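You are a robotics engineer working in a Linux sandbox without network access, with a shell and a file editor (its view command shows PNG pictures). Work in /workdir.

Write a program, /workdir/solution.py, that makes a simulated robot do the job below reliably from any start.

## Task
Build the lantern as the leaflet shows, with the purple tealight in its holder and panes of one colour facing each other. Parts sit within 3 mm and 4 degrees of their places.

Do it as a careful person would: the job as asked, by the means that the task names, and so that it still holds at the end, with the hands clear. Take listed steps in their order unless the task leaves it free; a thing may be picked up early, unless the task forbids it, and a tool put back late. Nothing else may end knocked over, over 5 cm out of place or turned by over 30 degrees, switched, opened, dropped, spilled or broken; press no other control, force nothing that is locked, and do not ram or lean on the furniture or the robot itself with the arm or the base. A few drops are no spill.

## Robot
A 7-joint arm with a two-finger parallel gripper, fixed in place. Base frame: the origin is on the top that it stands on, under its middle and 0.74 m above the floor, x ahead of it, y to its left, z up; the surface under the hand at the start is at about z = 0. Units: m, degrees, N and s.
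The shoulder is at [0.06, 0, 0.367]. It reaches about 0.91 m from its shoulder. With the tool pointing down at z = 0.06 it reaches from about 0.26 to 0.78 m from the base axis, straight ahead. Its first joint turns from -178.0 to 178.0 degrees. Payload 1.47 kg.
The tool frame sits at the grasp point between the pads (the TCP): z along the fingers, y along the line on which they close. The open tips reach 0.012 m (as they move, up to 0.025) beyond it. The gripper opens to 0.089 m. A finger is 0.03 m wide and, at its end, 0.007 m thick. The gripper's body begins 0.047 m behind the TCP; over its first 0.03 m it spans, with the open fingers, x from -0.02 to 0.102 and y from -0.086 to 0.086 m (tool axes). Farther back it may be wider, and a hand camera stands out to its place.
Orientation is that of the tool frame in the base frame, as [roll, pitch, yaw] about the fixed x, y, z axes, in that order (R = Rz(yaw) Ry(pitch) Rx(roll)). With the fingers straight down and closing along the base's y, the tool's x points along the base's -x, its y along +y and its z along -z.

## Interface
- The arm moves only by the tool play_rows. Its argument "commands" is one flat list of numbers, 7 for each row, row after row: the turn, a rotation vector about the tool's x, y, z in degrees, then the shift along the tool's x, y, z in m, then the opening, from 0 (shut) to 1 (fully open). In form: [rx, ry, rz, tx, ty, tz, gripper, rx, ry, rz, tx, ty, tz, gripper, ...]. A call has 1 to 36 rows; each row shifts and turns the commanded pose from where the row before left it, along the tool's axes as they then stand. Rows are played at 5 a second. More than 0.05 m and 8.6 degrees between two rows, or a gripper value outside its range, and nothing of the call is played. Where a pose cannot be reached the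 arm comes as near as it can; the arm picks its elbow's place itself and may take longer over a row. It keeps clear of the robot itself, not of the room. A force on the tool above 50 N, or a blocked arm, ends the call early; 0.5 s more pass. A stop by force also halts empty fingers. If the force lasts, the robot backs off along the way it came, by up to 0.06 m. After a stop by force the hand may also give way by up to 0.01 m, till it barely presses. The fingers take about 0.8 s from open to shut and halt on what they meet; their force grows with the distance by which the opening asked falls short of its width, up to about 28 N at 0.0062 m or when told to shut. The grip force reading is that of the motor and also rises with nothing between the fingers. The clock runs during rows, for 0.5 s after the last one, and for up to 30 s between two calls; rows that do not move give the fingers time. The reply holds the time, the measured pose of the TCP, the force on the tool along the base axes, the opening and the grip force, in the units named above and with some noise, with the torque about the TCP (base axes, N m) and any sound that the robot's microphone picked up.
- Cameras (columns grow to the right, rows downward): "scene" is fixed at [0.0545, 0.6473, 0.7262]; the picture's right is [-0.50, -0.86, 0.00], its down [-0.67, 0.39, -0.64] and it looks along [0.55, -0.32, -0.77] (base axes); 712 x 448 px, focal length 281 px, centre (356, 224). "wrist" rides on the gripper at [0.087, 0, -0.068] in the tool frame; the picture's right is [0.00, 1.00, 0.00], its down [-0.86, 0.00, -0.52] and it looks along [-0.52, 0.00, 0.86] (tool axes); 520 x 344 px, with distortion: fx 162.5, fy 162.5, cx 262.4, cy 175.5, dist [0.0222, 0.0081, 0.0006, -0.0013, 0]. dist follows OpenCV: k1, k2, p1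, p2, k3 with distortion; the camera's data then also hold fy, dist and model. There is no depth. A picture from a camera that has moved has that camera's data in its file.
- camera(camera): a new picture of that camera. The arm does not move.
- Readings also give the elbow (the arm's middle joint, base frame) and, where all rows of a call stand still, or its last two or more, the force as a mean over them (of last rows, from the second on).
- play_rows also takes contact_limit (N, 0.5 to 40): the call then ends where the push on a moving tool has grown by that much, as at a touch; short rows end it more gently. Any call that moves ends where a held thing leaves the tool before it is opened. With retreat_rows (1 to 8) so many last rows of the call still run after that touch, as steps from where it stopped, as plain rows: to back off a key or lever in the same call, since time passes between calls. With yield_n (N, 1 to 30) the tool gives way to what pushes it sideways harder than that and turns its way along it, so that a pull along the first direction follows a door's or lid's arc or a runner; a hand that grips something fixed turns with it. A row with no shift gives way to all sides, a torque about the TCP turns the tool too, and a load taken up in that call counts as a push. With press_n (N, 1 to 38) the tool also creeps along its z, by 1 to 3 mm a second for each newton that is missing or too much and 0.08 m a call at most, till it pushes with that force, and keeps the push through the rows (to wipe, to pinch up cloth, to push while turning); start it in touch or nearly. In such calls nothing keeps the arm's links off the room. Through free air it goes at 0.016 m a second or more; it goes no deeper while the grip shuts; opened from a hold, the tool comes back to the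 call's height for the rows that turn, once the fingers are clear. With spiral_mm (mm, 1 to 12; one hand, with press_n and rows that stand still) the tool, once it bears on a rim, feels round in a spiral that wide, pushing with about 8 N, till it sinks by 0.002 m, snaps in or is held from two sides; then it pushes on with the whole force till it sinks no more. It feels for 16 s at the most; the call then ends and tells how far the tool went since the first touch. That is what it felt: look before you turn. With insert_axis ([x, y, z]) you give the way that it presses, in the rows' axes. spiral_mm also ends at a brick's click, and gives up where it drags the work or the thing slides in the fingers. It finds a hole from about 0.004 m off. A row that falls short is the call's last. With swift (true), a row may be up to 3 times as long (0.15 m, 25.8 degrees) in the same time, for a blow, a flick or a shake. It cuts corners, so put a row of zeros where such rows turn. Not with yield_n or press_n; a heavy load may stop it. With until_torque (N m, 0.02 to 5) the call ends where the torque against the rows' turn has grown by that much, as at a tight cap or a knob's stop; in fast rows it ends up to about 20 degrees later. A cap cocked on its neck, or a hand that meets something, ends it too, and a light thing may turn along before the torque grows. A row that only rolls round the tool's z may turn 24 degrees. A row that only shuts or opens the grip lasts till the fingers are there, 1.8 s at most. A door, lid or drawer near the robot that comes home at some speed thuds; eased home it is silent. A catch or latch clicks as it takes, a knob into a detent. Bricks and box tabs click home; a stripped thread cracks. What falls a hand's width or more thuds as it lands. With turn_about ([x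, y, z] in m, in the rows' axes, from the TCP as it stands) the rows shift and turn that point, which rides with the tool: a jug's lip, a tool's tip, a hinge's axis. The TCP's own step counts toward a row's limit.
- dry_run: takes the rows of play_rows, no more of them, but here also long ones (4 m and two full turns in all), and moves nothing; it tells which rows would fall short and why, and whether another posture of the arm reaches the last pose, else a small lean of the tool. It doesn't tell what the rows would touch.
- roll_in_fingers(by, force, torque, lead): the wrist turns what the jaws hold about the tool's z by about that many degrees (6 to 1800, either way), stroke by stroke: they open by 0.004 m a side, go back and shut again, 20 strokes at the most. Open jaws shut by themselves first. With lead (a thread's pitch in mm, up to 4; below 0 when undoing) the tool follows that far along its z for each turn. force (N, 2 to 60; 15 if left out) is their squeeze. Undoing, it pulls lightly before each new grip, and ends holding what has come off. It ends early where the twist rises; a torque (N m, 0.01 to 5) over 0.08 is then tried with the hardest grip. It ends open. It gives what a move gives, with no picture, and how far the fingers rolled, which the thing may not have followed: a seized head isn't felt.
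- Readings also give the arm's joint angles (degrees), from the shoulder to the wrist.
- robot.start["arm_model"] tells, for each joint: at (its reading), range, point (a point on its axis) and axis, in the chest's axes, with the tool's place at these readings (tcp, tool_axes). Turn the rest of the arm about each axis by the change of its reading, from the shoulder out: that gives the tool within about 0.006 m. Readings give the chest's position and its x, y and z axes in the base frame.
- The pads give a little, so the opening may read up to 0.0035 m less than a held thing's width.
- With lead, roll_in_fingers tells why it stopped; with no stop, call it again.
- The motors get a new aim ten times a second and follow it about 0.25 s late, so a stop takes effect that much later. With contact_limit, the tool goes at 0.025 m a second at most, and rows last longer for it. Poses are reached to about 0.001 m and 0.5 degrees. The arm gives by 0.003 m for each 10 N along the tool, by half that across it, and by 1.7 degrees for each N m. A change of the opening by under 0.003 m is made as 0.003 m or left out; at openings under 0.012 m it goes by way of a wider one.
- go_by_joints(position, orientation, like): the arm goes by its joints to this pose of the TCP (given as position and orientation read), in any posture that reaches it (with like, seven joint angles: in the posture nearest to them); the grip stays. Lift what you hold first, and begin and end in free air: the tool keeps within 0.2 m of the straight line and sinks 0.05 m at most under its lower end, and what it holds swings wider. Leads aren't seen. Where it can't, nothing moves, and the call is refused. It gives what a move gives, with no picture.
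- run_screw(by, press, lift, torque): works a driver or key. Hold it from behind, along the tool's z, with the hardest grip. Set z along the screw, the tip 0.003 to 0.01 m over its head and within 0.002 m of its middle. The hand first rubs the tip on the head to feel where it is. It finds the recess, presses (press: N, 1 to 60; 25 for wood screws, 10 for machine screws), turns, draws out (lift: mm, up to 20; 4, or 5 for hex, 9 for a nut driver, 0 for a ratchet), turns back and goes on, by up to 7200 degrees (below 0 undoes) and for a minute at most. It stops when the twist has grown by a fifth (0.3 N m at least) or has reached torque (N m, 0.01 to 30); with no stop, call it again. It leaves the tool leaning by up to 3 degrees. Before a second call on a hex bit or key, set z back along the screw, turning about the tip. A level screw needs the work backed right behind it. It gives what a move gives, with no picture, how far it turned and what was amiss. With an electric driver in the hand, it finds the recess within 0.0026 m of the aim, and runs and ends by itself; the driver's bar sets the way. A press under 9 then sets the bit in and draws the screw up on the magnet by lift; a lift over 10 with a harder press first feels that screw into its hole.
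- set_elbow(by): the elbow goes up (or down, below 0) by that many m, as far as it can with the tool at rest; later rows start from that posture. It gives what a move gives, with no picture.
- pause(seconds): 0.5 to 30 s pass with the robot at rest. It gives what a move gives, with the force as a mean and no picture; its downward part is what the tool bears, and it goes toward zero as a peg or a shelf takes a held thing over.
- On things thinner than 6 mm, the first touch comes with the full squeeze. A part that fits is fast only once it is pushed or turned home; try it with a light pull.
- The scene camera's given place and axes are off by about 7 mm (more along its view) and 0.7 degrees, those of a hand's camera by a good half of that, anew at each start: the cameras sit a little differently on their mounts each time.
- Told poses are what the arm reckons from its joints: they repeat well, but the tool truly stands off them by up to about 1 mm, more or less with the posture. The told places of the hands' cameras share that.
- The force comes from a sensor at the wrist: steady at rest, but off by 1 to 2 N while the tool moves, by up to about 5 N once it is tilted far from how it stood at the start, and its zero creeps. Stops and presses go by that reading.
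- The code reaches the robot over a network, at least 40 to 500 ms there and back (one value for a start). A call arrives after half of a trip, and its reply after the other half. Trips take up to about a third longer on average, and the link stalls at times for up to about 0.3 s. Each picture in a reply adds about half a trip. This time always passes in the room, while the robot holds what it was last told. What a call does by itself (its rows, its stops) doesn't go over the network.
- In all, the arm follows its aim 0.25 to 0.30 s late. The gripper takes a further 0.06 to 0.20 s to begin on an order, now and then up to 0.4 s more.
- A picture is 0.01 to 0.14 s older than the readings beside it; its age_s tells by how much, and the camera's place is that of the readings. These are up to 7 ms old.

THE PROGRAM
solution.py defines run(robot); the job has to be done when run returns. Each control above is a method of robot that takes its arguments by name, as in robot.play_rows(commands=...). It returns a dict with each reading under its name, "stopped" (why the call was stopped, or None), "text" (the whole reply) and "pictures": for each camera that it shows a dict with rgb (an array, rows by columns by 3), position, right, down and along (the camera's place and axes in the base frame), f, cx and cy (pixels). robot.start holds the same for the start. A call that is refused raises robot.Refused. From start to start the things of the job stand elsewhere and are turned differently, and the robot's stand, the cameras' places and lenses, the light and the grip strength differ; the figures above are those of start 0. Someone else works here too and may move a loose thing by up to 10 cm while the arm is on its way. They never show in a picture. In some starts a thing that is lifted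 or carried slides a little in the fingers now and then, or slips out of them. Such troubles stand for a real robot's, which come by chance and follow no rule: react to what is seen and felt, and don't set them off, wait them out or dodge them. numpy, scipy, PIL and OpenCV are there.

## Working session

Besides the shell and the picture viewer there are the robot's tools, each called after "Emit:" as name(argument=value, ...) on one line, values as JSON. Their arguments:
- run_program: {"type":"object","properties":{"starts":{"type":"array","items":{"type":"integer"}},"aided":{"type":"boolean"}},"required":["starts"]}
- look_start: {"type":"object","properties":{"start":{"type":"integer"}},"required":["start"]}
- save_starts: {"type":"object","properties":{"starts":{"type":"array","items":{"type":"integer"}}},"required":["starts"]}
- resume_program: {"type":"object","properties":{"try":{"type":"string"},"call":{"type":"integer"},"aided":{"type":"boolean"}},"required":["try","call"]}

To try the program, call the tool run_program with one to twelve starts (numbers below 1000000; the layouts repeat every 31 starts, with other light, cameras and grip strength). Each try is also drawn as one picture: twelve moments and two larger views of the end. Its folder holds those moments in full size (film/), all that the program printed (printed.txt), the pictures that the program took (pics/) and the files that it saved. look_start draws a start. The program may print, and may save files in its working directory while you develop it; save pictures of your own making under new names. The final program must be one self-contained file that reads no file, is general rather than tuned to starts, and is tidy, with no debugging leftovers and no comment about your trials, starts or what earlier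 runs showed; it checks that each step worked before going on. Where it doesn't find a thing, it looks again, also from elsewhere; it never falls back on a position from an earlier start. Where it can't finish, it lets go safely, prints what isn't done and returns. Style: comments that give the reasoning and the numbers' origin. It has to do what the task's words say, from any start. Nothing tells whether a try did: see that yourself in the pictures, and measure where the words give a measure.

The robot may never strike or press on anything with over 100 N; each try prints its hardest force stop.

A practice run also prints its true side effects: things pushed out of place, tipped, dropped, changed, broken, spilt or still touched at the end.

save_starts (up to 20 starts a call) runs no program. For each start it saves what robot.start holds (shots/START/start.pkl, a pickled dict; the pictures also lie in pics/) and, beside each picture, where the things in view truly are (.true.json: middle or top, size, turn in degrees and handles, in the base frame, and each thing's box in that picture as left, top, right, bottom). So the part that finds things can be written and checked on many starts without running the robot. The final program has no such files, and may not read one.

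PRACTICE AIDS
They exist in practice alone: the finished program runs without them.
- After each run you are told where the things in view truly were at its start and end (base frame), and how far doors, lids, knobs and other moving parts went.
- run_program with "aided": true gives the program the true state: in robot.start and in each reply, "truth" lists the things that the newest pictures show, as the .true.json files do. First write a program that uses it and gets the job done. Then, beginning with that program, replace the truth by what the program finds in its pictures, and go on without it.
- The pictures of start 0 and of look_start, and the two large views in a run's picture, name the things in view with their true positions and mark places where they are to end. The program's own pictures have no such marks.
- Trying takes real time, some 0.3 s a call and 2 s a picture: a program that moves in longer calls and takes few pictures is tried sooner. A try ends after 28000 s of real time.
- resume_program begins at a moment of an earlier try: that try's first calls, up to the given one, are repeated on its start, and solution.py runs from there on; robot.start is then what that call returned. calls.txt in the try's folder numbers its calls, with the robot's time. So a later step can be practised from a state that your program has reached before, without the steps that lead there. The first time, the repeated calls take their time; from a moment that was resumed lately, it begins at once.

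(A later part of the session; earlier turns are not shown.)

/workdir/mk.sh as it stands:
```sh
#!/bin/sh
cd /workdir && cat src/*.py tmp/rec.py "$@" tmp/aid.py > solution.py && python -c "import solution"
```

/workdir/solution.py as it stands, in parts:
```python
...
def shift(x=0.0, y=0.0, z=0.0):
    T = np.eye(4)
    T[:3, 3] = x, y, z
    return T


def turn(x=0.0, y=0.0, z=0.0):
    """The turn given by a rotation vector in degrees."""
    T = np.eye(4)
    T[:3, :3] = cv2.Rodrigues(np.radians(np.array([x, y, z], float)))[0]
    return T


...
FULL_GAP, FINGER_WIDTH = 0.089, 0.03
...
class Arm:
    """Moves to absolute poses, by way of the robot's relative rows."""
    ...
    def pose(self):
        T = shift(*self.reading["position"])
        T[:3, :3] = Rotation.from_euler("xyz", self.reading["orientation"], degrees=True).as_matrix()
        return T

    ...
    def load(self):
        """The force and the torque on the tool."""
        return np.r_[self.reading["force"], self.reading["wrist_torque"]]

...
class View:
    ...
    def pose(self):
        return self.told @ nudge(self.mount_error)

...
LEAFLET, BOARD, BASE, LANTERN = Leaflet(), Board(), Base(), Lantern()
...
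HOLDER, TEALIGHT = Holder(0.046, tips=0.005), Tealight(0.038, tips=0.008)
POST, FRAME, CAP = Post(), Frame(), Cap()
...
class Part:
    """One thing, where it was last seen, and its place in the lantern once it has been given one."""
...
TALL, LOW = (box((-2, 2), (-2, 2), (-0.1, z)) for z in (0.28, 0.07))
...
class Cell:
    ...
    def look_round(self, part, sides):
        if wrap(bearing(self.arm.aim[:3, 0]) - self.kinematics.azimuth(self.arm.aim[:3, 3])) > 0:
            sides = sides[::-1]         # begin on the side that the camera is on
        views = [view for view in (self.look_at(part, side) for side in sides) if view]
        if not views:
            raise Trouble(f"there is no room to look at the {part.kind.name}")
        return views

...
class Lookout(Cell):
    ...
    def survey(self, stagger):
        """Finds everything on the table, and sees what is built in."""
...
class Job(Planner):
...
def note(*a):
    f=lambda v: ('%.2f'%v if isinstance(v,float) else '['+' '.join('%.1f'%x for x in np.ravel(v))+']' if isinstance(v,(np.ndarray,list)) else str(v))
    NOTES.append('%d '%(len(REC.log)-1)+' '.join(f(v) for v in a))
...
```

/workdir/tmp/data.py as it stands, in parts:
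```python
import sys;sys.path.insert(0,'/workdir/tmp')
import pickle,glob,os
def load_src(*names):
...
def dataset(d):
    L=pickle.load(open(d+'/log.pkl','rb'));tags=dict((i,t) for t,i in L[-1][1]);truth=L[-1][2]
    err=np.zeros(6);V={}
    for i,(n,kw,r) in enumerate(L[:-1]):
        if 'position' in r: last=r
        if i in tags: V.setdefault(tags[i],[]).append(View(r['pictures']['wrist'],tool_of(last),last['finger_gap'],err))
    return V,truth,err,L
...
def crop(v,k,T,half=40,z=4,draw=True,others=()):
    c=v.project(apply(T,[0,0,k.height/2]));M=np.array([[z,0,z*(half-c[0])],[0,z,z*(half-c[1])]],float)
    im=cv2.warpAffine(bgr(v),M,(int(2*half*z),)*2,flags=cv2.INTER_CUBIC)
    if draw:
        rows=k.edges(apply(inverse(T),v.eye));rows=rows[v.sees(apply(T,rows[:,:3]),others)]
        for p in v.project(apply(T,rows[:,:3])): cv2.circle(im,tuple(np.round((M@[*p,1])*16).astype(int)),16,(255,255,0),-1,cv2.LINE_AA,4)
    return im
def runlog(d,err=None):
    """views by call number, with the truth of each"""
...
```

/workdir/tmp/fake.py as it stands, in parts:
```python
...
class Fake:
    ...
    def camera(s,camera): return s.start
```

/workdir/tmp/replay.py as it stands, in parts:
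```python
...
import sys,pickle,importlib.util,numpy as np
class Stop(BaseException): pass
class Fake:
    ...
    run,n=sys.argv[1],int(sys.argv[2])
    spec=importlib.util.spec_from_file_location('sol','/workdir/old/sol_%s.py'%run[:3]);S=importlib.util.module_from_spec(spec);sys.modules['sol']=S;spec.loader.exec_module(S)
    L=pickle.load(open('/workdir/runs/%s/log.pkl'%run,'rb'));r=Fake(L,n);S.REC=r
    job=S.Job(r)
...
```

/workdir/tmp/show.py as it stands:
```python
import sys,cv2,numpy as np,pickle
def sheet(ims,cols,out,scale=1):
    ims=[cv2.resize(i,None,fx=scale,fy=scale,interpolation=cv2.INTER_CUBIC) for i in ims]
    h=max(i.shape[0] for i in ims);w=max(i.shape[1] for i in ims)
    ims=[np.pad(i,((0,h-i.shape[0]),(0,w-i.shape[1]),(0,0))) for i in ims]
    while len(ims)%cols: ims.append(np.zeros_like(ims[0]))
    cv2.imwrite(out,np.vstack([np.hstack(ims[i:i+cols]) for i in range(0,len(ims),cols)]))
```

```bash
cd /workdir/runs; grep -E " held" 0{20,21,22}_*/notes.txt | grep -v SETBACK | cut -c1-130; for k in holder tealight; do grep -h "sits $k" 0{20,21,22}_*/notes.txt | awk '{print $4,$8,$9,$10}' | sort -n | tr '\n' '|'; echo; done;  grep -h "sits post" 0{20,22}_*/notes.txt | sed 's/[<>]//g' | awk '{e=sqrt($8*$8+$9*$9+$10*$10); print (e<4?"ok":"BAD"), int($4*20)/20}' | sort | uniq -c | tr '\n' '|'
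```

```text
020_start11/notes.txt:572   held frame [0.2 5.6 -0.2] [-0.1 -0.5 3.4] 0.68 <0 1 0 L1/0 y-0.3>
020_start13/notes.txt:609   held frame [-0.5 -0.2 0.5] [0.1 -0.4 -0.4] 0.72 <-2 0 0 L0/0 y-0.0>
020_start14/notes.txt:579   held frame [-1.5 -4.8 3.2] [-2.5 -2.6 0.2] 0.63 <0 0 0 L4/3 y-0.2>
020_start4/notes.txt:508   held frame [-1.0 -0.2 0.2] [0.7 0.7 0.4] 0.68 <0 0 1 L1/0 y0.3>
020_start7/notes.txt:569   held frame [-3.7 -6.4 2.4] [-0.2 -0.8 -3.0] 0.53 <-2 -1 -2 L1/6 y-2.9>
020_start8/notes.txt:568   held frame [-3.8 -4.2 3.1] [1.1 -1.6 -2.2] 0.47 <-1 0 -3 L2/5 y-3.1>
020_start8/notes.txt:672   held frame [-0.5 -0.5 -0.4] [0.7 0.4 -0.1] 0.83 <0 0 1 L1/0 y0.0>
021_start33/notes.txt:1872   held frame [0.0 0.6 -0.6] [0.9 -0.7 -0.2] 0.74 <0 0 -1 L1/0 y0.1>
021_start33/notes.txt:2135   held frame [-0.4 -0.5 -1.1] [-1.1 0.3 0.1] 0.73 <-1 0 0 L1/0 y0.4>
021_start33/notes.txt:2254   held frame [-0.7 1.2 -0.9] [0.6 -0.4 0.5] 0.76 <-1 0 0 L0/0 y0.0>
021_start33/notes.txt:2507   held frame [-1.3 -1.1 -1.7] [-1.1 0.2 0.0] 0.74 <0 0 -1 L1/0 y0.1>
021_start33/notes.txt:2632   held frame [-0.8 0.0 -0.8] [-1.3 0.3 -0.2] 0.75 <-1 1 -1 L1/0 y0.1>
022_start33/notes.txt:624   held [-0.8 -0.1 -2.0] [-0.8 0.2 -0.1] 0.73 <-1 0 -1 L1/0 y0.5>
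022_start40/notes.txt:462   held [-2.1 0.7 0.4] [-0.2 0.7 1.2] 0.73 <-1 0 0 L1/1 y-0.2>
022_start40/notes.txt:673   held [2.4 4.8 0.3] [1.6 -0.5 0.5] 0.86 <0 0 0 L2/1 y-0.3>
022_start40/notes.txt:830   held [0.3 -0.7 -1.5] [0.2 -1.1 1.2] 0.58 <-1 0 -1 L1/0 y0.8>
022_start43/notes.txt:748   held [0.9 1.4 0.3] [1.8 -1.2 -1.2] 0.88 <1 0 1 L2/179 y-0.6>
022_start43/notes.txt:943   held [-2.8 1.2 -0.5] [-0.5 -0.7 0.3] 0.60 <-3 1 0 L1/0 y0.0>
0.21 <-1 6 -3|0.23 <-151 -102 13|0.25 <-183 -226 13|0.26 <62 -171 13|0.26 <86 -202 13|0.28 <-28 -80 10|0.31 <-30 -69 6|0.80 <-1 0 0|0.86 <-1 0 0|0.87 <-1 0 0|0.88 <-1 0 0|0.89 <0 0 0|0.89 <0 0 0|0.90 <0 1 0|0.91 <-1 0 0|0.91 <0 1 0|0.92 <-1 0 0|0.92 <0 0 0|0.92 <0 0 0|0.92 <0 1 0|0.92 <1 1 0|0.93 <0 0 0|0.94 <0 -1 0|0.94 <0 1 0|0.95 <0 0 0|0.95 <0 0 0|0.95 <0 0 0|0.96 <0 0 0|0.96 <0 0 0|
0.00 <50 -168 19|0.02 <L0>  |0.03 <-124 -161 18|0.03 <-27 -42 1|0.03 <-49 -25 1|0.03 <L0>  |0.03 <L0>  |0.04 <52 -167 18|0.05 <L0>  |0.06 <-49 -23 2|0.88 <0 0 0|0.88 <0 1 -1|0.93 <0 0 -1|0.93 <0 0 0|0.94 <-1 0 0|0.94 <0 0 -1|0.94 <0 0 -1|0.95 <-1 0 0|0.96 <-1 0 0|0.96 <0 -1 -1|0.96 <0 0 0|0.96 <0 1 -1|0.97 <-1 0 0|0.97 <0 0 0|0.97 <1 1 -1|0.99 <-1 0 -1|0.99 <-1 0 0|0.99 <-1 0 0|0.99 <0 0 0|0.99 <0 0 0|1.00 <0 0 -1|
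      1 BAD 0.1|      2 BAD 0.15|      6 BAD 0.2|      2 BAD 0.25|      1 BAD 0.35|      1 BAD 0.45|      1 BAD 0.6|      1 ok 0.2|      2 ok 0.3|      3 ok 0.35|      2 ok 0.4|     15 ok 0.45|     26 ok 0.5|     47 ok 0.55|     50 ok 0.6|     77 ok 0.65|     88 ok 0.7|     74 ok 0.75|     90 ok 0.8|     79 ok 0.85|     76 ok 0.9|     20 ok 0.95|
```

```bash
cd /workdir/runs; f() { grep -v -E "sits post|    grooves|found (base|fixed|cap|top)|drawn|lantern moved" 022_start$1/notes.txt; }; echo == 31; f 31 | grep -A22 DROPPED | tail -n 24 | uniq -f1 | cut -c1-125; echo == 34; f 34 | awk '/DROPPED/{n++} n>=4' | grep -E "DROPPED|orange|SETB|plans" | uniq -f1 | head -n 24| cut -c1-125; echo == 37; f 37 | awk '/DROPPED/{n++} n>=2' | grep -v pane | head -n 44 | cut -c1-125; echo == 39; f 39 | tail -n 14 | cut -c1-125; echo == 41;  f 41 | grep -E "tealight|DROP|SETB" | cut -c1-125
```

```text
== 31
--
651 DROPPED at 0.20 [338.2 -192.9 308.8]
651 SETBACK the arm stopped on its way (dropped on purpose)
675 found green pane 0.24373925 <1 0 -1 L0/2 y0.3>
675 found green pane 0.36937526 <1 0 0 L90/90>
682   sits green pane -0.02 <122 283 75 L0/90 y-8.2>
694 measured green pane 0.74 <0 0 1 L91/90> 3
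694   usual 0.68 <0 1 -1 L90/90>
694   plans 0
705 measured green pane 0.68 <-1 0 -1 L2/2 y0.6> 3
705   usual 0.62 <0 1 -1 L2/2 y0.3>
705   plans 80 1.15
705 pick green pane tool lean 1.74 in part 0.00 at target 0.01 drop 0.00
710   expect [0.5 -0.3 -0.5] 0.75
720   gripped 2.90 [-0.7 0.3 -0.0] [-0.1 0.0 0.2] [0.0 0.2 -0.3 -0.4 -0.3 0.1]
729   tops [0.2 -0.1] [-0.1 -0.1]
734   try 0 0 height 7.45 [-0.5 -1.5 0.5]
745   sits green pane 0.61 <0 0 -1 L0/0 y-0.1>
757 measured green pane 0.71 <0 1 1 L91/90> 3
757   usual 0.64 <0 1 -1 L90/90>
757   plans 0
== 34
549 DROPPED at 0.00 [368.4 -149.1 300.1]
549 SETBACK the arm stopped on its way (dropped on purpose)
573 found orange pane 0.26232094 <0 1 -1 L0/2 y-0.1>
573 found orange pane 0.23080307 <-1 1 1 L90/90>
580   sits orange pane -0.00 <14 54 51 L0/90 y33.8>
590 measured orange pane 0.85 <-1 1 1 L90/90> 3
590   plans 0
601 measured orange pane 0.68 <0 0 -1 L2/2 y-0.2> 3
601   plans 72 1.10
601 pick orange pane tool lean 1.99 in part 0.00 at target 0.02 drop 0.00
634   sits orange pane 0.55 <-1 1 -1 L0/0 y-0.2>
643 measured orange pane 0.83 <-1 1 0 L90/90> 3
643   plans 25 18.98
643 pick orange pane tool lean 19.82 in part 70.00 at target 69.98 drop 0.07
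662 DROPPED at 0.67 [397.6 -77.2 314.8]
662 SETBACK the arm stopped on its way (dropped on purpose)
683 found orange pane 0.24859019 <-1 0 2 L90/90>
693   sits orange pane -0.01 <-20 -90 -1 L0/0 y-0.2>
703 measured orange pane 0.88 <-1 0 1 L89/90> 3
703   plans 0
714   plans 80 1.38
755 measured orange pane 0.89 <-1 0 1 L90/90> 3
755   plans 0
767   plans 48 1.49
== 37
208 DROPPED at 0.04 [556.4 81.4 266.8]
208 SETBACK the arm stopped on its way (dropped on purpose)
230 found post 0.20704295 <1 0 0 L0/0 y-90.1>
230 found post 0.19288345 <0 -3 0 L0/0 y-0.1>
230 found post 0.12450151 <1 -3 0 L0/7 y-90.1>
230 found post 0.09573441 <-3 -9 -3 L0/25 y89.9>
249 measured post 0.29 <-2 -11 -7 L5/25 y111.1> 3
249   usual 0.23 <-2 -11 -3 L2/25 y89.9>
249 SETBACK the post is not where it was seen
266 found post 0.3013015 <0 -1 0 L0/0 y89.8>
266 found post 0.23463053 <0 -1 0 L0/0 y-90.2>
266 found post 0.12982917 <1 -1 0 L0/7 y-90.2>
266 found post 0.0857865 <-405 -199 -3 L0/25 y-89.6>
284 measured post 0.72 <2 1 2 L6/7 y-66.5> 3
284   usual 0.64 <0 -1 0 L6/7 y-90.2>
284   grooves 0.49 <0 -1 0 L6/7 y179.8>
284   plans 22 0.39
284 pick post tool lean 5.88 in part 0.00 at target 0.00 drop 0.00
289   expect [0.0 0.0 -0.6] 0.93
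295   gripped 16.00 [0.2 -0.1 -0.3] [-0.1 0.5 -0.1] [-1.9 -1.9 0.9 0.1 -0.3 0.6]
329   try 0 0 height -0.92 [-0.3 -0.1 1.0]
342 refused [-62.4 -43.9 0.0 176.5 0.0 47.3 37.0]
345 refused [-62.4 -43.9 0.0 176.5 0.0 47.3 37.0]
350 measured post 0.25 <-90 -98 -35 L2/18 y-21.6> 3
350   usual 0.20 <-87 -98 -39 L2/18 y-45.6>
350 SETBACK the post is not where it was seen
370 found post 0.26682222 <0 0 0 L0/0 y0.0>
370 found post 0.2338648 <0 -1 0 L0/0 y90.0>
370 found post 0.1295854 <-140 -78 -17 L90/15>
386 measured post 0.34 <-151 -87 -19 L86/15> 3
386   usual 0.33 <-151 -87 -20 L86/15>
386 SETBACK the post is not where it was seen
407 found post 0.26699644 <1 -1 0 L0/0 y-90.0>
407 found post 0.21174644 <0 -1 0 L0/0 y-90.0>
407 found post 0.076739796 <-48 -149 11 L0/15 y-137.7>
425 measured post 0.93 <0 0 -1 L0/0 y-89.9> 3
425   usual 0.87 <0 0 0 L0/0 y-90.0>
425   grooves 0.19 <0 0 0 L0/0 y180.0>
425   plans 22 0.25
425 pick post tool lean 0.33 in part 0.00 at target 0.01 drop 0.00
430   expect [-0.3 0.2 -0.9] 0.90
432   gripped 16.00 [0.1 -0.1 0.5] [-0.1 0.2 -0.0] [0.0 -0.3 0.0 0.2 -0.2 -0.1]
457   try 0 0 height 0.02 [0.4 0.6 0.2]
476 measured post 0.38 <-48 -146 8 L5/15 y-144.8> 3
== 39
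575 measured post 0.92 <0 0 -1 L0/0 y91.6> 3
575   usual 0.86 <0 1 0 L0/0 y90.1>
575   grooves 0.45 <0 1 0 L0/0 y-179.9>
575   plans 21 1.93
575 pick post tool lean 10.07 in part 10.00 at target 10.02 drop 0.00
580   expect [-0.1 0.5 -0.9] 0.81
588   gripped 16.00 [0.2 -0.0 0.1] [-0.0 0.1 -0.0] [-0.1 -0.1 0.0 0.1 -0.1 0.0]
599 DROPPED at 0.41 [330.5 499.9 377.0]
599 SETBACK the arm stopped on its way (dropped on purpose)
601 SETBACK there is no room to look over the table
601 SETBACK there is no room to look over the table
601 SETBACK there is no room to look over the table
601 SETBACK there is no room to look over the table
601 cpu 173.91
== 41
19 found tealight 0.64347416 <0 -1 -1 L24/24>
52 SETBACK the arm stopped on its way (the held thing left the tool; the commanded pose is now the measured one)
74 found tealight 0.63715446 <1 -1 -1 L24/24>
152 measured tealight 1.00 <0 0 0 L25/24> 3
152 pick tealight tool lean 25.40 in part 0.00 at target 0.04 drop 0.00
175 DROPPED at 0.59 [531.6 99.7 186.3]
175 SETBACK the arm stopped on its way (dropped on purpose)
200   sits tealight 0.03 [0.0 -0.0 15.0] <L0>
200 SETBACK one tealight was not found
226   sits tealight 0.05 [-0.0 0.0 15.0] <L0>
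226 SETBACK one tealight was not found
251   sits tealight 0.03 [-0.0 -0.0 15.0] <L0>
251 SETBACK one tealight was not found
272   sits tealight 0.02 [0.0 0.0 15.0] <L0>
272 SETBACK one tealight was not found
```

View /workdir/runs/022_start37/film.png

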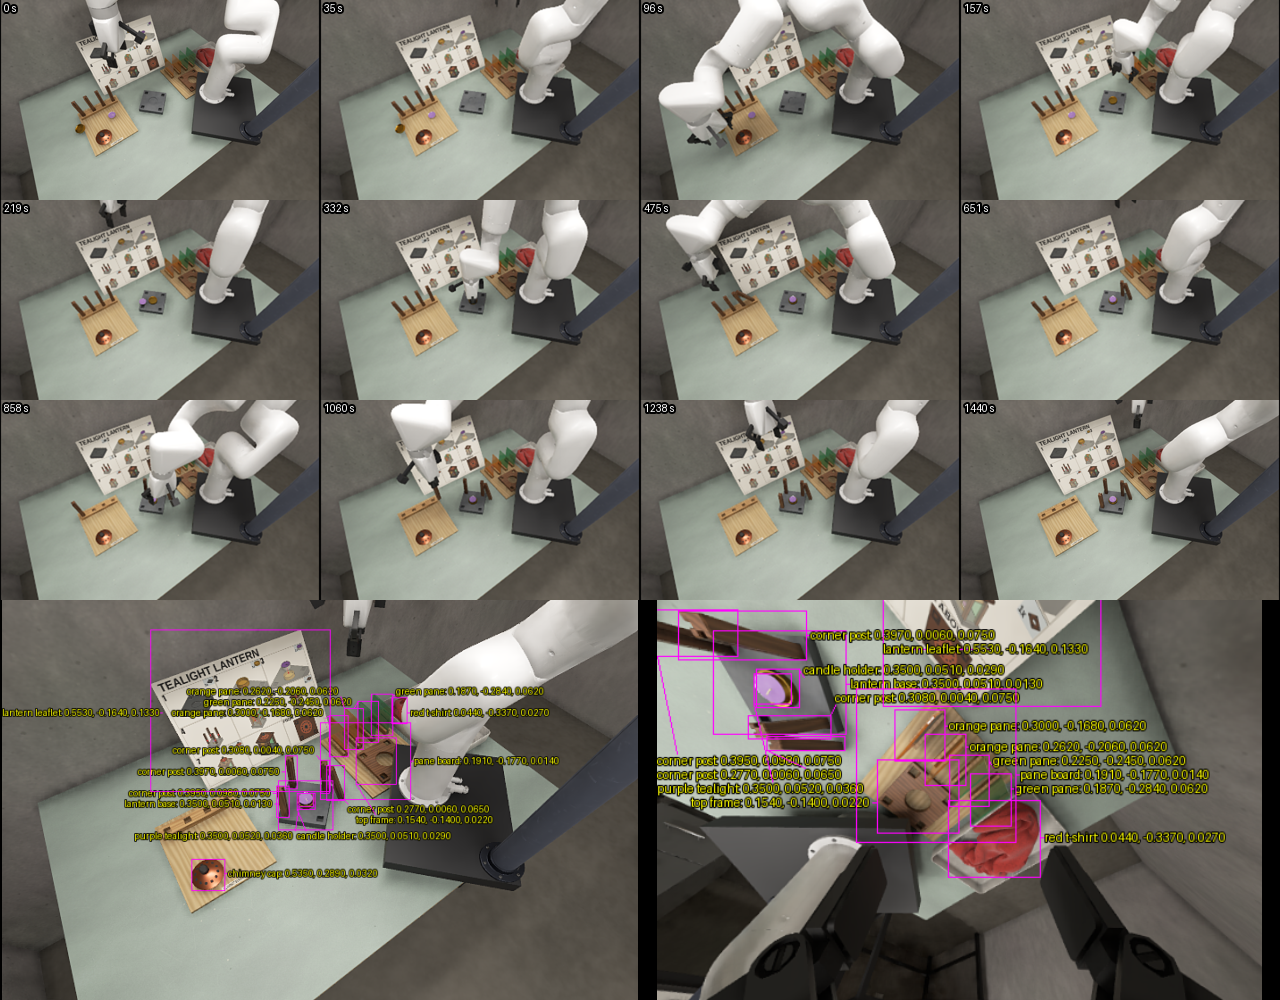

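```bash
cd /workdir/runs; grep -v -E "    grooves|found (base|fixed|cap)|drawn|lantern moved|pane" 022_start37/notes.txt | awk '$1>=476' | uniq -f1 | head -n 60 | cut -c1-125; grep -E "DROPPED" 022_*/notes.txt | cut -c5-80
```

```text
476 measured post 0.38 <-48 -146 8 L5/15 y-144.8> 3
476   usual 0.34 <-48 -144 11 L3/15 y-137.7>
476 SETBACK the post is not where it was seen
496 found top frame 0.19128722 <0 1 0 L1/0 y-0.5>
496 found post 0.25370383 <0 -1 0 L0/0 y-0.1>
496 found post 0.074521065 <-160 -154 11 L0/15 y-47.8>
504   sits post 0.68 [-5.7 0.7 129.9] <-1 0 0 L3/3 y-179.8>
504   sits post 0.92 [0.5 0.0 130.0] <0 0 0 L0/0 y-179.8>
511 measured post 0.24 <-158 -151 9 L1/15 y-21.9> 3
511   usual 0.21 <-158 -150 11 L1/15 y-47.8>
511 SETBACK the post is not where it was seen
531 found top frame 0.19328786 <-1 1 -1 L1/0 y-0.6>
531 found post 0.25894117 <0 -1 0 L0/0 y180.0>
531 found post 0.058030885 <-66 -130 11 L0/15 y-47.8>
538   sits post 0.64 [-5.4 0.1 129.9] <-1 0 0 L3/3 y-179.7>
538   sits post 0.96 [0.4 -0.0 130.0] <0 0 0 L0/0 y-179.8>
547 measured post 0.91 <0 0 0 L0/0 y179.1> 3
547   usual 0.85 <0 0 0 L1/0 y179.9>
547   grooves 0.56 <0 0 0 L1/0 y179.9>
547   plans 24 0.61
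547 pick post tool lean 0.64 in part 0.00 at target 0.01 drop 0.00
552   expect [-0.2 0.1 -0.7] 0.90
554   gripped 16.00 [-0.1 0.1 -0.2] [0.0 0.1 -0.1] [-0.1 -0.1 -0.1 0.1 0.0 0.0]
573   try 0 0 height -0.53 [-0.2 0.2 0.3]
584   sits post 0.96 [1.2 -0.2 130.0] <0 0 0 L1/0 y-179.9>
584   sits post 0.65 [-5.6 1.2 129.9] <-1 0 0 L3/3 y-179.8>
584   sits post 0.89 [1.0 -0.3 130.0] <0 0 0 L0/0 y-179.8>
584   sits post 0.96 [1.2 -0.2 130.0] <0 0 0 L1/0 y-179.9>
592 measured post 0.26 <-61 -130 9 L1/15 y-47.3> 3
592   usual 0.27 <-60 -131 11 L1/15 y-47.8>
592 SETBACK the post is not where it was seen
612 found top frame 0.08314667 <7 5 13 L2/0 y-30.4>
612 found post 0.22406 <-169 -175 -43 L88/15>
621   sits post 0.54 [-5.7 -0.2 129.9] <-1 0 0 L3/3 y-179.9>
621   sits post 0.90 [0.7 0.0 130.0] <0 0 0 L0/0 y-179.9>
621   sits post 0.96 [1.2 0.2 130.0] <0 0 0 L1/0 y-179.9>
630 measured post 0.53 <-170 -176 -49 L90/15> 3
630   usual 0.51 <-171 -177 -48 L91/15>
630   grooves 0.00 <-171 -177 -48 L90/15>
635 refused [-74.8 -39.7 0.0 177.8 0.0 41.9 0.0]
638   grooves 0.15 <-171 -177 -48 L90/15>
638   plans 0
638   plans 1 8.80
638   plans 0
638   plans 7 7.58
644 measured top frame 0.42 <1 1 0 L3/0 y-30.1> 3
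644 SETBACK the top frame is not where it was seen
664 found top frame 0.18010479 <-1 1 -1 L1/0 y-0.5>
664 found post 0.06330906 <-104 -92 11 L0/15 y-47.7>
672   sits post 0.70 [-5.1 0.5 129.9] <-1 0 0 L2/3 y-179.7>
672   sits post 0.88 [0.5 -0.8 130.0] <0 0 0 L0/0 y-179.7>
672   sits post 0.96 [0.9 0.1 130.0] <0 0 0 L0/0 y-179.8>
674 refused [-60.9 -46.4 0.0 177.7 0.0 48.7 36.2]
682 measured post 0.26 <-102 -92 19 L10/15 y-23.7> 3
682   usual 0.19 <-103 -95 11 L2/15 y-47.7>
682 SETBACK the post is not where it was seen
702 found top frame 0.18743974 <0 1 0 L1/0 y-0.6>
702 found post 0.06280886 <-87 -110 11 L0/15 y-47.7>
709   sits post 0.67 [-5.5 0.1 129.9] <-1 0 0 L3/3 y-179.7>
709   sits post 0.91 [0.9 0.0 130.0] <0 0 0 L0/0 y-179.8>
start31/notes.txt:108 DROPPED at 0.38 [679.8 208.9 246.3]
start31/notes.txt:223 DROPPED at 0.69 [521.1 24.0 196.5]
start31/notes.txt:651 DROPPED at 0.20 [338.2 -192.9 308.8]
start33/notes.txt:193 DROPPED at 0.92 [233.6 -298.3 343.7]
start33/notes.txt:570 DROPPED at 0.00 [-10.4 -246.1 230.2]
start34/notes.txt:57 DROPPED at 0.64 [457.3 63.2 193.5]
start34/notes.txt:219 DROPPED at 0.28 [595.5 33.5 271.5]
start34/notes.txt:339 DROPPED at 0.22 [623.7 71.0 285.3]
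start34/notes.txt:549 DROPPED at 0.00 [368.4 -149.1 300.1]
start34/notes.txt:662 DROPPED at 0.67 [397.6 -77.2 314.8]
start37/notes.txt:104 DROPPED at 0.76 [399.3 74.5 203.6]
start37/notes.txt:208 DROPPED at 0.04 [556.4 81.4 266.8]
start39/notes.txt:48 DROPPED at 0.00 [216.3 477.3 160.2]
start39/notes.txt:211 DROPPED at 0.09 [387.9 443.0 267.5]
start39/notes.txt:478 DROPPED at 0.00 [386.4 566.6 264.8]
start39/notes.txt:599 DROPPED at 0.41 [330.5 499.9 377.0]
start40/notes.txt:88 DROPPED at 0.00 [290.4 432.1 195.3]
start40/notes.txt:399 DROPPED at 0.44 [390.5 163.7 305.5]
start40/notes.txt:607 DROPPED at 0.00 [372.9 1.9 301.2]
start40/notes.txt:876 DROPPED at 0.79 [339.7 317.2 270.7]
start41/notes.txt:175 DROPPED at 0.59 [531.6 99.7 186.3]
start43/notes.txt:159 DROPPED at 0.83 [556.0 68.7 272.9]
start43/notes.txt:376 DROPPED at 0.48 [572.3 68.0 290.4]
start43/notes.txt:601 DROPPED at 0.31 [396.2 -102.6 303.9]
start43/notes.txt:696 DROPPED at 0.00 [320.9 -166.9 300.2]
start43/notes.txt:900 DROPPED at 0.89 [438.6 -24.0 233.4]
start43/notes.txt:1015 DROPPED at 0.14 [665.8 223.5 215.0]
```

```bash
cd /workdir/tmp; python - <<'E'
import cv2,numpy as np
a=cv2.imread('../runs/022_start41/film.png');b=cv2.imread('../runs/022_start31/film.png');c=cv2.imread('../runs/022_start34/film.png')
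cv2.imwrite('a.png',np.vstack([np.hstack([a[600:,:640],cv2.resize(a[200:400,640:960],None,fx=2,fy=2)]),np.hstack([cv2.resize(b[400:600,960:],None,fx=2,fy=2),cv2.resize(c[400:600,960:],None,fx=2,fy=2)])]))
E
sed -n '174,178p' ../runs/022_start41/calls.txt; tail -n 3 ../runs/022_start3[147]/calls.txt; grep calibrated ../runs/022_start{31,34,37,41}/notes.txt | cut -c9-90; ls ../shots | head -n 40 | tr '\n' ' '
```

```text
174 336.5 s play_rows
175 338.3 s play_rows
176 340.2 s play_rows
177 341.7 s play_rows
178 343.8 s play_rows
==> ../runs/022_start31/calls.txt <==
1067 2110.2 s go_by_joints
1068 2110.5 s camera
1069 2113.0 s go_by_joints

==> ../runs/022_start34/calls.txt <==
999 1574.5 s play_rows
1000 1574.6 s camera
1001 1578.3 s go_by_joints

==> ../runs/022_start37/calls.txt <==
749 1437.4 s go_by_joints
750 1437.7 s camera
751 1440.2 s go_by_joints
022_start31/notes.txt:24 calibrated [-4.5 -5.3 -2.3] [0.2 -0.1 0.1] 0.92 <1 0 0 L0
022_start31/notes.txt:33 calibrated [-4.6 -5.4 -3.0] [0.2 -0.2 -0.1] 0.93 <0 0 0 L
022_start31/notes.txt:70 calibrated [-3.9 -5.4 -2.6] [0.1 -0.2 0.1] 0.97 <1 0 0 L0
022_start31/notes.txt:79 calibrated [-5.6 -5.2 -3.2] [0.3 -0.1 -0.4] 0.92 <0 0 0 L
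022_start31/notes.txt:131 calibrated [-3.8 -4.5 -2.4] [0.3 -0.2 0.0] 0.95 <1 1 0 L
022_start31/notes.txt:140 calibrated [-4.6 -5.4 -3.1] [0.2 -0.2 -0.1] 0.93 <0 0 0 
022_start34/notes.txt:28 calibrated [-1.6 1.3 2.7] [0.2 -0.1 -0.1] 0.94 <-1 0 0 L0
022_start34/notes.txt:37 calibrated [-1.7 0.7 2.0] [0.1 -0.2 -0.0] 0.94 <-1 0 0 L0
022_start34/notes.txt:83 calibrated [-1.0 1.4 2.7] [0.2 -0.2 -0.2] 0.84 <-1 0 0 L0
022_start34/notes.txt:92 calibrated [-1.8 1.0 1.8] [0.2 -0.2 -0.1] 0.88 <-1 0 0 L0
022_start37/notes.txt:24 calibrated [0.2 0.5 5.8] [-0.0 0.2 -0.2] 0.97 <0 0 0 L0/0
022_start37/notes.txt:33 calibrated [0.4 0.4 6.5] [-0.1 0.0 -0.0] 0.98 <0 0 0 L0/0
022_start41/notes.txt:19 calibrated [3.5 1.5 -1.0] [0.1 -0.0 0.3] 0.92 <0 -1 0 L0/
022_start41/notes.txt:28 calibrated [1.7 1.4 -0.3] [0.1 0.1 0.2] 1.00 <0 -1 0 L0/0
022_start41/notes.txt:74 calibrated [3.1 2.0 -1.0] [0.2 -0.0 0.4] 0.98 <0 -2 0 L0/
022_start41/notes.txt:83 calibrated [0.9 1.6 -0.4] [0.1 0.2 -0.0] 0.99 <0 -1 0 L0/
0 1 10 11 12 13 14 15 2 3 4 5 6 7 8 9 
```

View /workdir/tmp/a.png

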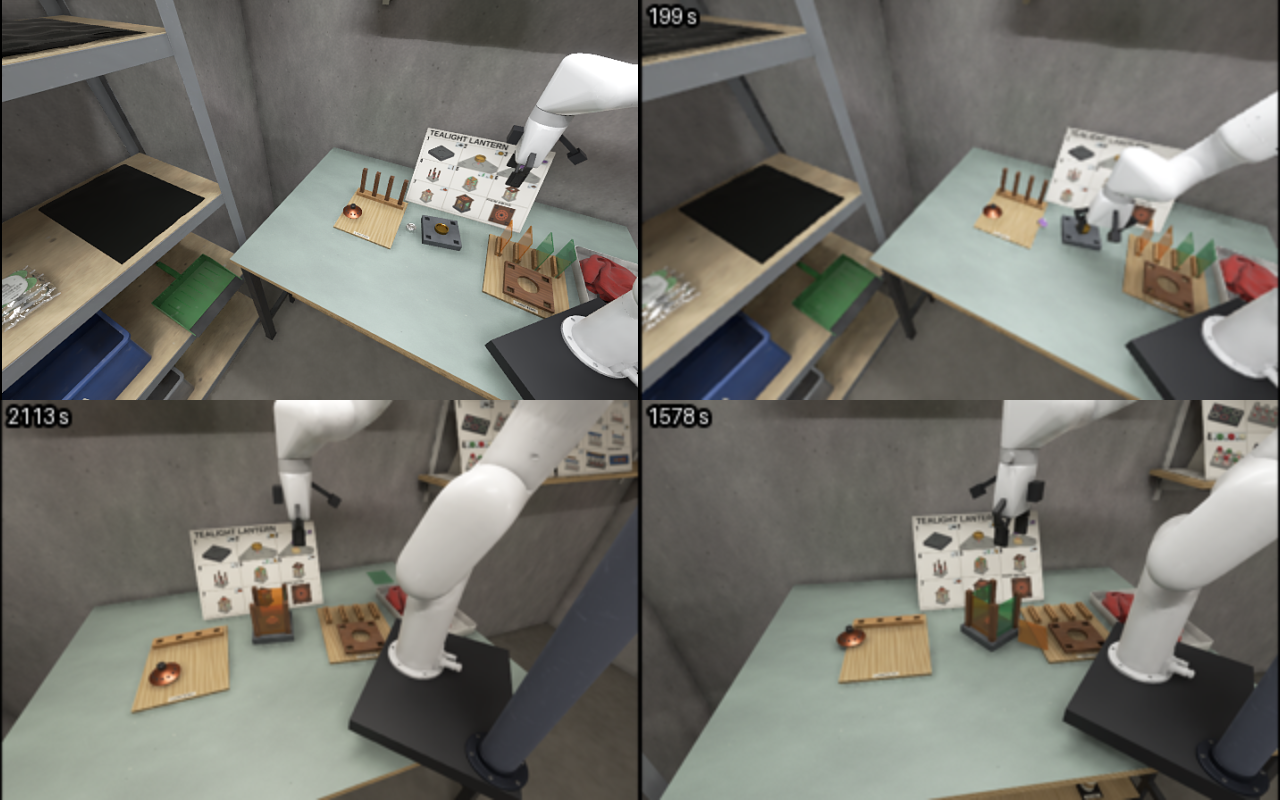

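```bash
cd /workdir/tmp; cat > rec.py <<'E'


class Recorder:
    def __init__(s, robot):
        s._r = robot; s.start = robot.start; s.Refused = robot.Refused; s.log = [("start", {}, robot.start)]
    def __getattr__(s, name):
        def call(**kw):
            try: r = getattr(s._r, name)(**kw)
            except s.Refused as e:
                s.log.append((name, kw, str(e))); raise
            s.log.append((name, kw, r if name == "camera" else {k: v for k, v in r.items() if k != "pictures"})); return r
        return call
    def save(s):
        import pickle
        blob = pickle.dumps(s.log)
        for i in range(0, len(blob), 38000000): open("log.%02d" % (i // 38000000), "wb").write(blob[i:i + 38000000])
E
cat > loadlog.py <<'E'
import pickle,glob,os
def loadlog(d):
    if os.path.exists(d+'/log.pkl'): return pickle.load(open(d+'/log.pkl','rb'))
    return pickle.loads(b''.join(open(f,'rb').read() for f in sorted(glob.glob(d+'/log.[0-9]*'))))
E
sed -i "s#pickle.load(open(d+'/log.pkl','rb'))#loadlog(d)#; s#^import pickle,glob,os#import pickle,glob,os\nfrom loadlog import loadlog#" data.py
sed -i "s#pickle.load(open('/workdir/runs/%s/log.pkl'%run,'rb'))#loadlog('/workdir/runs/'+run)#; s#^class Stop#from loadlog import loadlog\nclass Stop#; s#'/workdir/old/sol_%s.py'%run\[:3\]#'/workdir/runs/%s/solution.py'%run#" replay.py
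cat > mkresume.py <<'E'
"""writes resume.py: a dev stub that takes up a half built lantern"""
import pickle,re,sys
CASES=eval(sys.argv[1])     # (try, call, [built places as xy of true parts or counts])
out={}
for run,call,base,built in CASES:
    t=float([l for l in open('/workdir/runs/%s/calls.txt'%run) if l.split()[0]==str(call)][0].split()[1])
    cal=[l for l in open('/workdir/runs/%s/notes.txt'%run) if 'calibrated' in l][-1]
    a=[float(x) for x in re.findall(r'-?\d+\.\d',cal)[:6]]
    s=pickle.load(open('/workdir/shots/%d/start.pkl'%(int(run.split('start')[1])%31),'rb'))
    import json,numpy as np
    out[t]=dict(mount=[x/1000 for x in a[:3]]+a[3:],model=json.loads(json.dumps(s['arm_model'],default=lambda o:np.asarray(o).tolist())),base=base,built=built)
open('/workdir/tmp/resume.py','w').write('RESUME=%r\n'%out+'''
_init=Job.__init__
def init(self,robot):
    c=RESUME[min(RESUME,key=lambda t:abs(t-robot.start['t']))]
    s=dict(robot.start);note('start keys',list(s).count('arm_model'));s.setdefault('arm_model',c['model'])
    s['pictures']={k:robot.camera(camera=k)['pictures'][k] for k in ('scene','wrist')};robot.start=s
    _init(self,robot);self.mount_error[:]=c['mount'];self.arm.opening=min(1,self.arm.gap/FULL_GAP)
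    x,y,a=c['base'];self.built=[Part(BASE,shift(x,y)@turn(z=a))]
    for i in c['built']:
        pl=self.places[i] if isinstance(i,int) else min(self.places,key=lambda p:np.linalg.norm((self.base.pose@p.pose)[:2,3]-i))
        self.built.append(Part(pl.kind,self.base.pose@pl.pose,pl))
Job.__init__=init
Arm.stand_up=lambda self:None
''')
E
python mkresume.py "[('022_start41',177,(.501,.051,-122),[0]),('022_start37',351,(.35,.051,1),[0,1,(.308,.004)])]"
cat > probe.py <<'E'
def build(self):
    for stagger in (0,12):
        try: self.survey(stagger)
        except Trouble as t: note('T',t)
    if len(self.built)==2:
        self.clutter=LOW
        note('close');self.look_round(Part(TEALIGHT,shift(.545,.125,0)),(-120,-60,0,60,120))
    else:
        note('close');self.look_round(Part(POST,shift(.277,.006,0)),(-120,-60,0,60,120))
Job.build=build
E
cd ..; ./mk.sh tmp/resume.py tmp/probe.py
```

```text
(no output)
```

Emit:
resume_program(try="022_start41", call=177, aided=true)

```text
start 41: the program ran to its end; ended at 503 s after 73 calls; force stops 0; side effects: none; picture: runs/023_start41/film.png
truly, at the start (base frame, m): lantern base middle [0.501, 0.051, 0.013], turned -122.0 degrees; corner post middle [0.784, 0.236, 0.076], turned 45.0 degrees; orange pane middle [0.385, -0.1, 0.062], turned -48.0 degrees; corner post middle [0.745, 0.198, 0.076], turned 135.0 degrees; green pane middle [0.305, -0.172, 0.062], turned -48.0 degrees; corner post middle [0.707, 0.16, 0.076], turned 45.0 degrees; orange pane middle [0.345, -0.136, 0.062], turned -48.0 degrees; corner post middle [0.669, 0.121, 0.076], turned 135.0 degrees; green pane middle [0.265, -0.209, 0.062], turned -48.0 degrees; candle holder middle [0.486, 0.244, 0.012], turned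 -141.0 degrees; purple tealight middle [0.579, 0.162, 0.015], turned 153.0 degrees; top frame middle [0.24, -0.064, 0.022], turned -138.0 degrees; chimney cap middle [0.691, 0.317, 0.032], turned 174.0 degrees; pane board middle [0.275, -0.102, 0.014], turned -138.0 degrees; lantern leaflet middle [0.628, -0.146, 0.133], turned -132.0 degrees; red t-shirt middle [0.15, -0.302, 0.027], its own corners (two of the hem, then the upper outer ends) [[0.078, -0.338, 0.005], [0.132, -0.174, 0.006], [0.214, -0.275, 0.005], [0.145, -0.326, 0.005]], the middle of its top edge [0.217, -0.274, 0.006], 19% lying open
truly, at the end (base frame, m): 
Not done; still to go in: tealight, post, post, post, post, orange pane, orange pane, green pane, green pane, top frame, cap.
```

Emit:
resume_program(try="022_start37", call=351, aided=true)

```text
start 37: the program ran to its end; ended at 808 s after 76 calls; force stops 0; side effects: none; picture: runs/024_start37/film.png
truly, at the start (base frame, m): lantern base middle [0.35, 0.051, 0.013], turned 1.0 degrees; corner post middle [0.677, 0.201, 0.076], turned 45.0 degrees; orange pane middle [0.3, -0.168, 0.062], turned -44.0 degrees; corner post middle [0.639, 0.162, 0.076], turned 135.0 degrees; green pane middle [0.225, -0.245, 0.062], turned -44.0 degrees; corner post middle [0.601, 0.124, 0.076], turned 45.0 degrees; orange pane middle [0.262, -0.206, 0.062], turned -44.0 degrees; corner post middle [0.563, 0.086, 0.076], turned 135.0 degrees; green pane middle [0.187, -0.284, 0.062], turned -44.0 degrees; candle holder middle [0.667, 0.27, 0.013], turned 42.0 degrees; purple tealight middle [0.537, 0.172, 0.017], turned -176.0 degrees; top frame middle [0.154, -0.14, 0.022], turned -134.0 degrees; chimney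 cap middle [0.535, 0.288, 0.032], turned -40.0 degrees; post board middle [0.555, 0.208, 0.013], turned -135.0 degrees; lantern leaflet middle [0.553, -0.164, 0.133], turned -135.0 degrees
truly, at the end (base frame, m): lantern base middle [0.35, 0.051, 0.013], turned 1.0 degrees; corner post middle [0.678, 0.201, 0.076], turned 45.0 degrees; orange pane middle [0.3, -0.168, 0.062], turned -44.0 degrees; corner post middle [0.64, 0.163, 0.076], turned 135.0 degrees; green pane middle [0.225, -0.245, 0.062], turned -44.0 degrees; corner post middle [0.308, 0.004, 0.075], turned 1.0 degrees; orange pane middle [0.262, -0.206, 0.062], turned -44.0 degrees; corner post middle [0.277, 0.006, 0.065], turned 3.0 degrees; green pane middle [0.187, -0.284, 0.062], turned -44.0 degrees; candle holder middle [0.35, 0.051, 0.029], turned 4.0 degrees; purple tealight middle [0.35, 0.052, 0.036], turned 126.0 degrees; top frame middle [0.154, -0.14, 0.022], turned -134.0 degrees; chimney cap middle [0.535, 0.289, 0.032], turned -40.0 degrees; lantern leaflet middle [0.553, -0.164, 0.133], turned -135.0 degrees; post board middle [0.556, 0.209, 0.013], turned -135.0 degrees; pane board middle [0.191, -0.177, 0.014], turned -134.0 degrees
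Not done; still to go in: post, post, post, orange pane, orange pane, green pane, green pane, top frame, cap.
```

```bash
cd /workdir/tmp; export OMP_NUM_THREADS=1; grep -E "start keys|post|close|T " ../runs/024_start37/notes.txt | cut -c1-100; grep -E "close|T " ../runs/023_start41/notes.txt; cat > c1.py <<'E'
from data import *
ims=[]
for d,c,half in (('023_start41',(.545,.125,.008),45),('024_start37',(.277,.006,.065),90)):
    V,e,L=runlog('/workdir/runs/'+d);ks=sorted(V)
    for k in (ks[1:3]+ks[-5::3] if '41' in d else ks[2:4]+ks[-5::3]):
        v=V[k];ims.append(cv2.resize(crop(v,TEALIGHT,shift(*c),half,4,False),(320,320)))
        if '41' in d: print([t for t in v.truth if 'tealight' in t['name']])
sheet(ims,4,'a.png')
E
python c1.py
```

```text
0 start keys 1
22 found post 0.23157282 <-1 -2 0 L0/0 y-0.0>
22 found post 0.21082634 <1 -1 0 L0/0 y90.0>
22 found post 0.07126385 <-153 -156 11 L0/15 y-47.7>
30   sits post 0.69 [-5.6 0.6 129.9] <0 0 0 L3/3 y-179.7>
50 found post 0.20323215 <0 -1 0 L0/0 y-180.0>
50 found post 0.19867449 <0 -2 0 L0/0 y0.0>
50 found post 0.06510718 <-159 -153 11 L0/15 y-47.8>
59   sits post 0.66 [-5.5 0.4 129.9] <-1 0 0 L3/3 y-179.7>
59 close
33 T one tealight was not found
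62 T one tealight was not found
62 close
[]
[]
[]
[]
```

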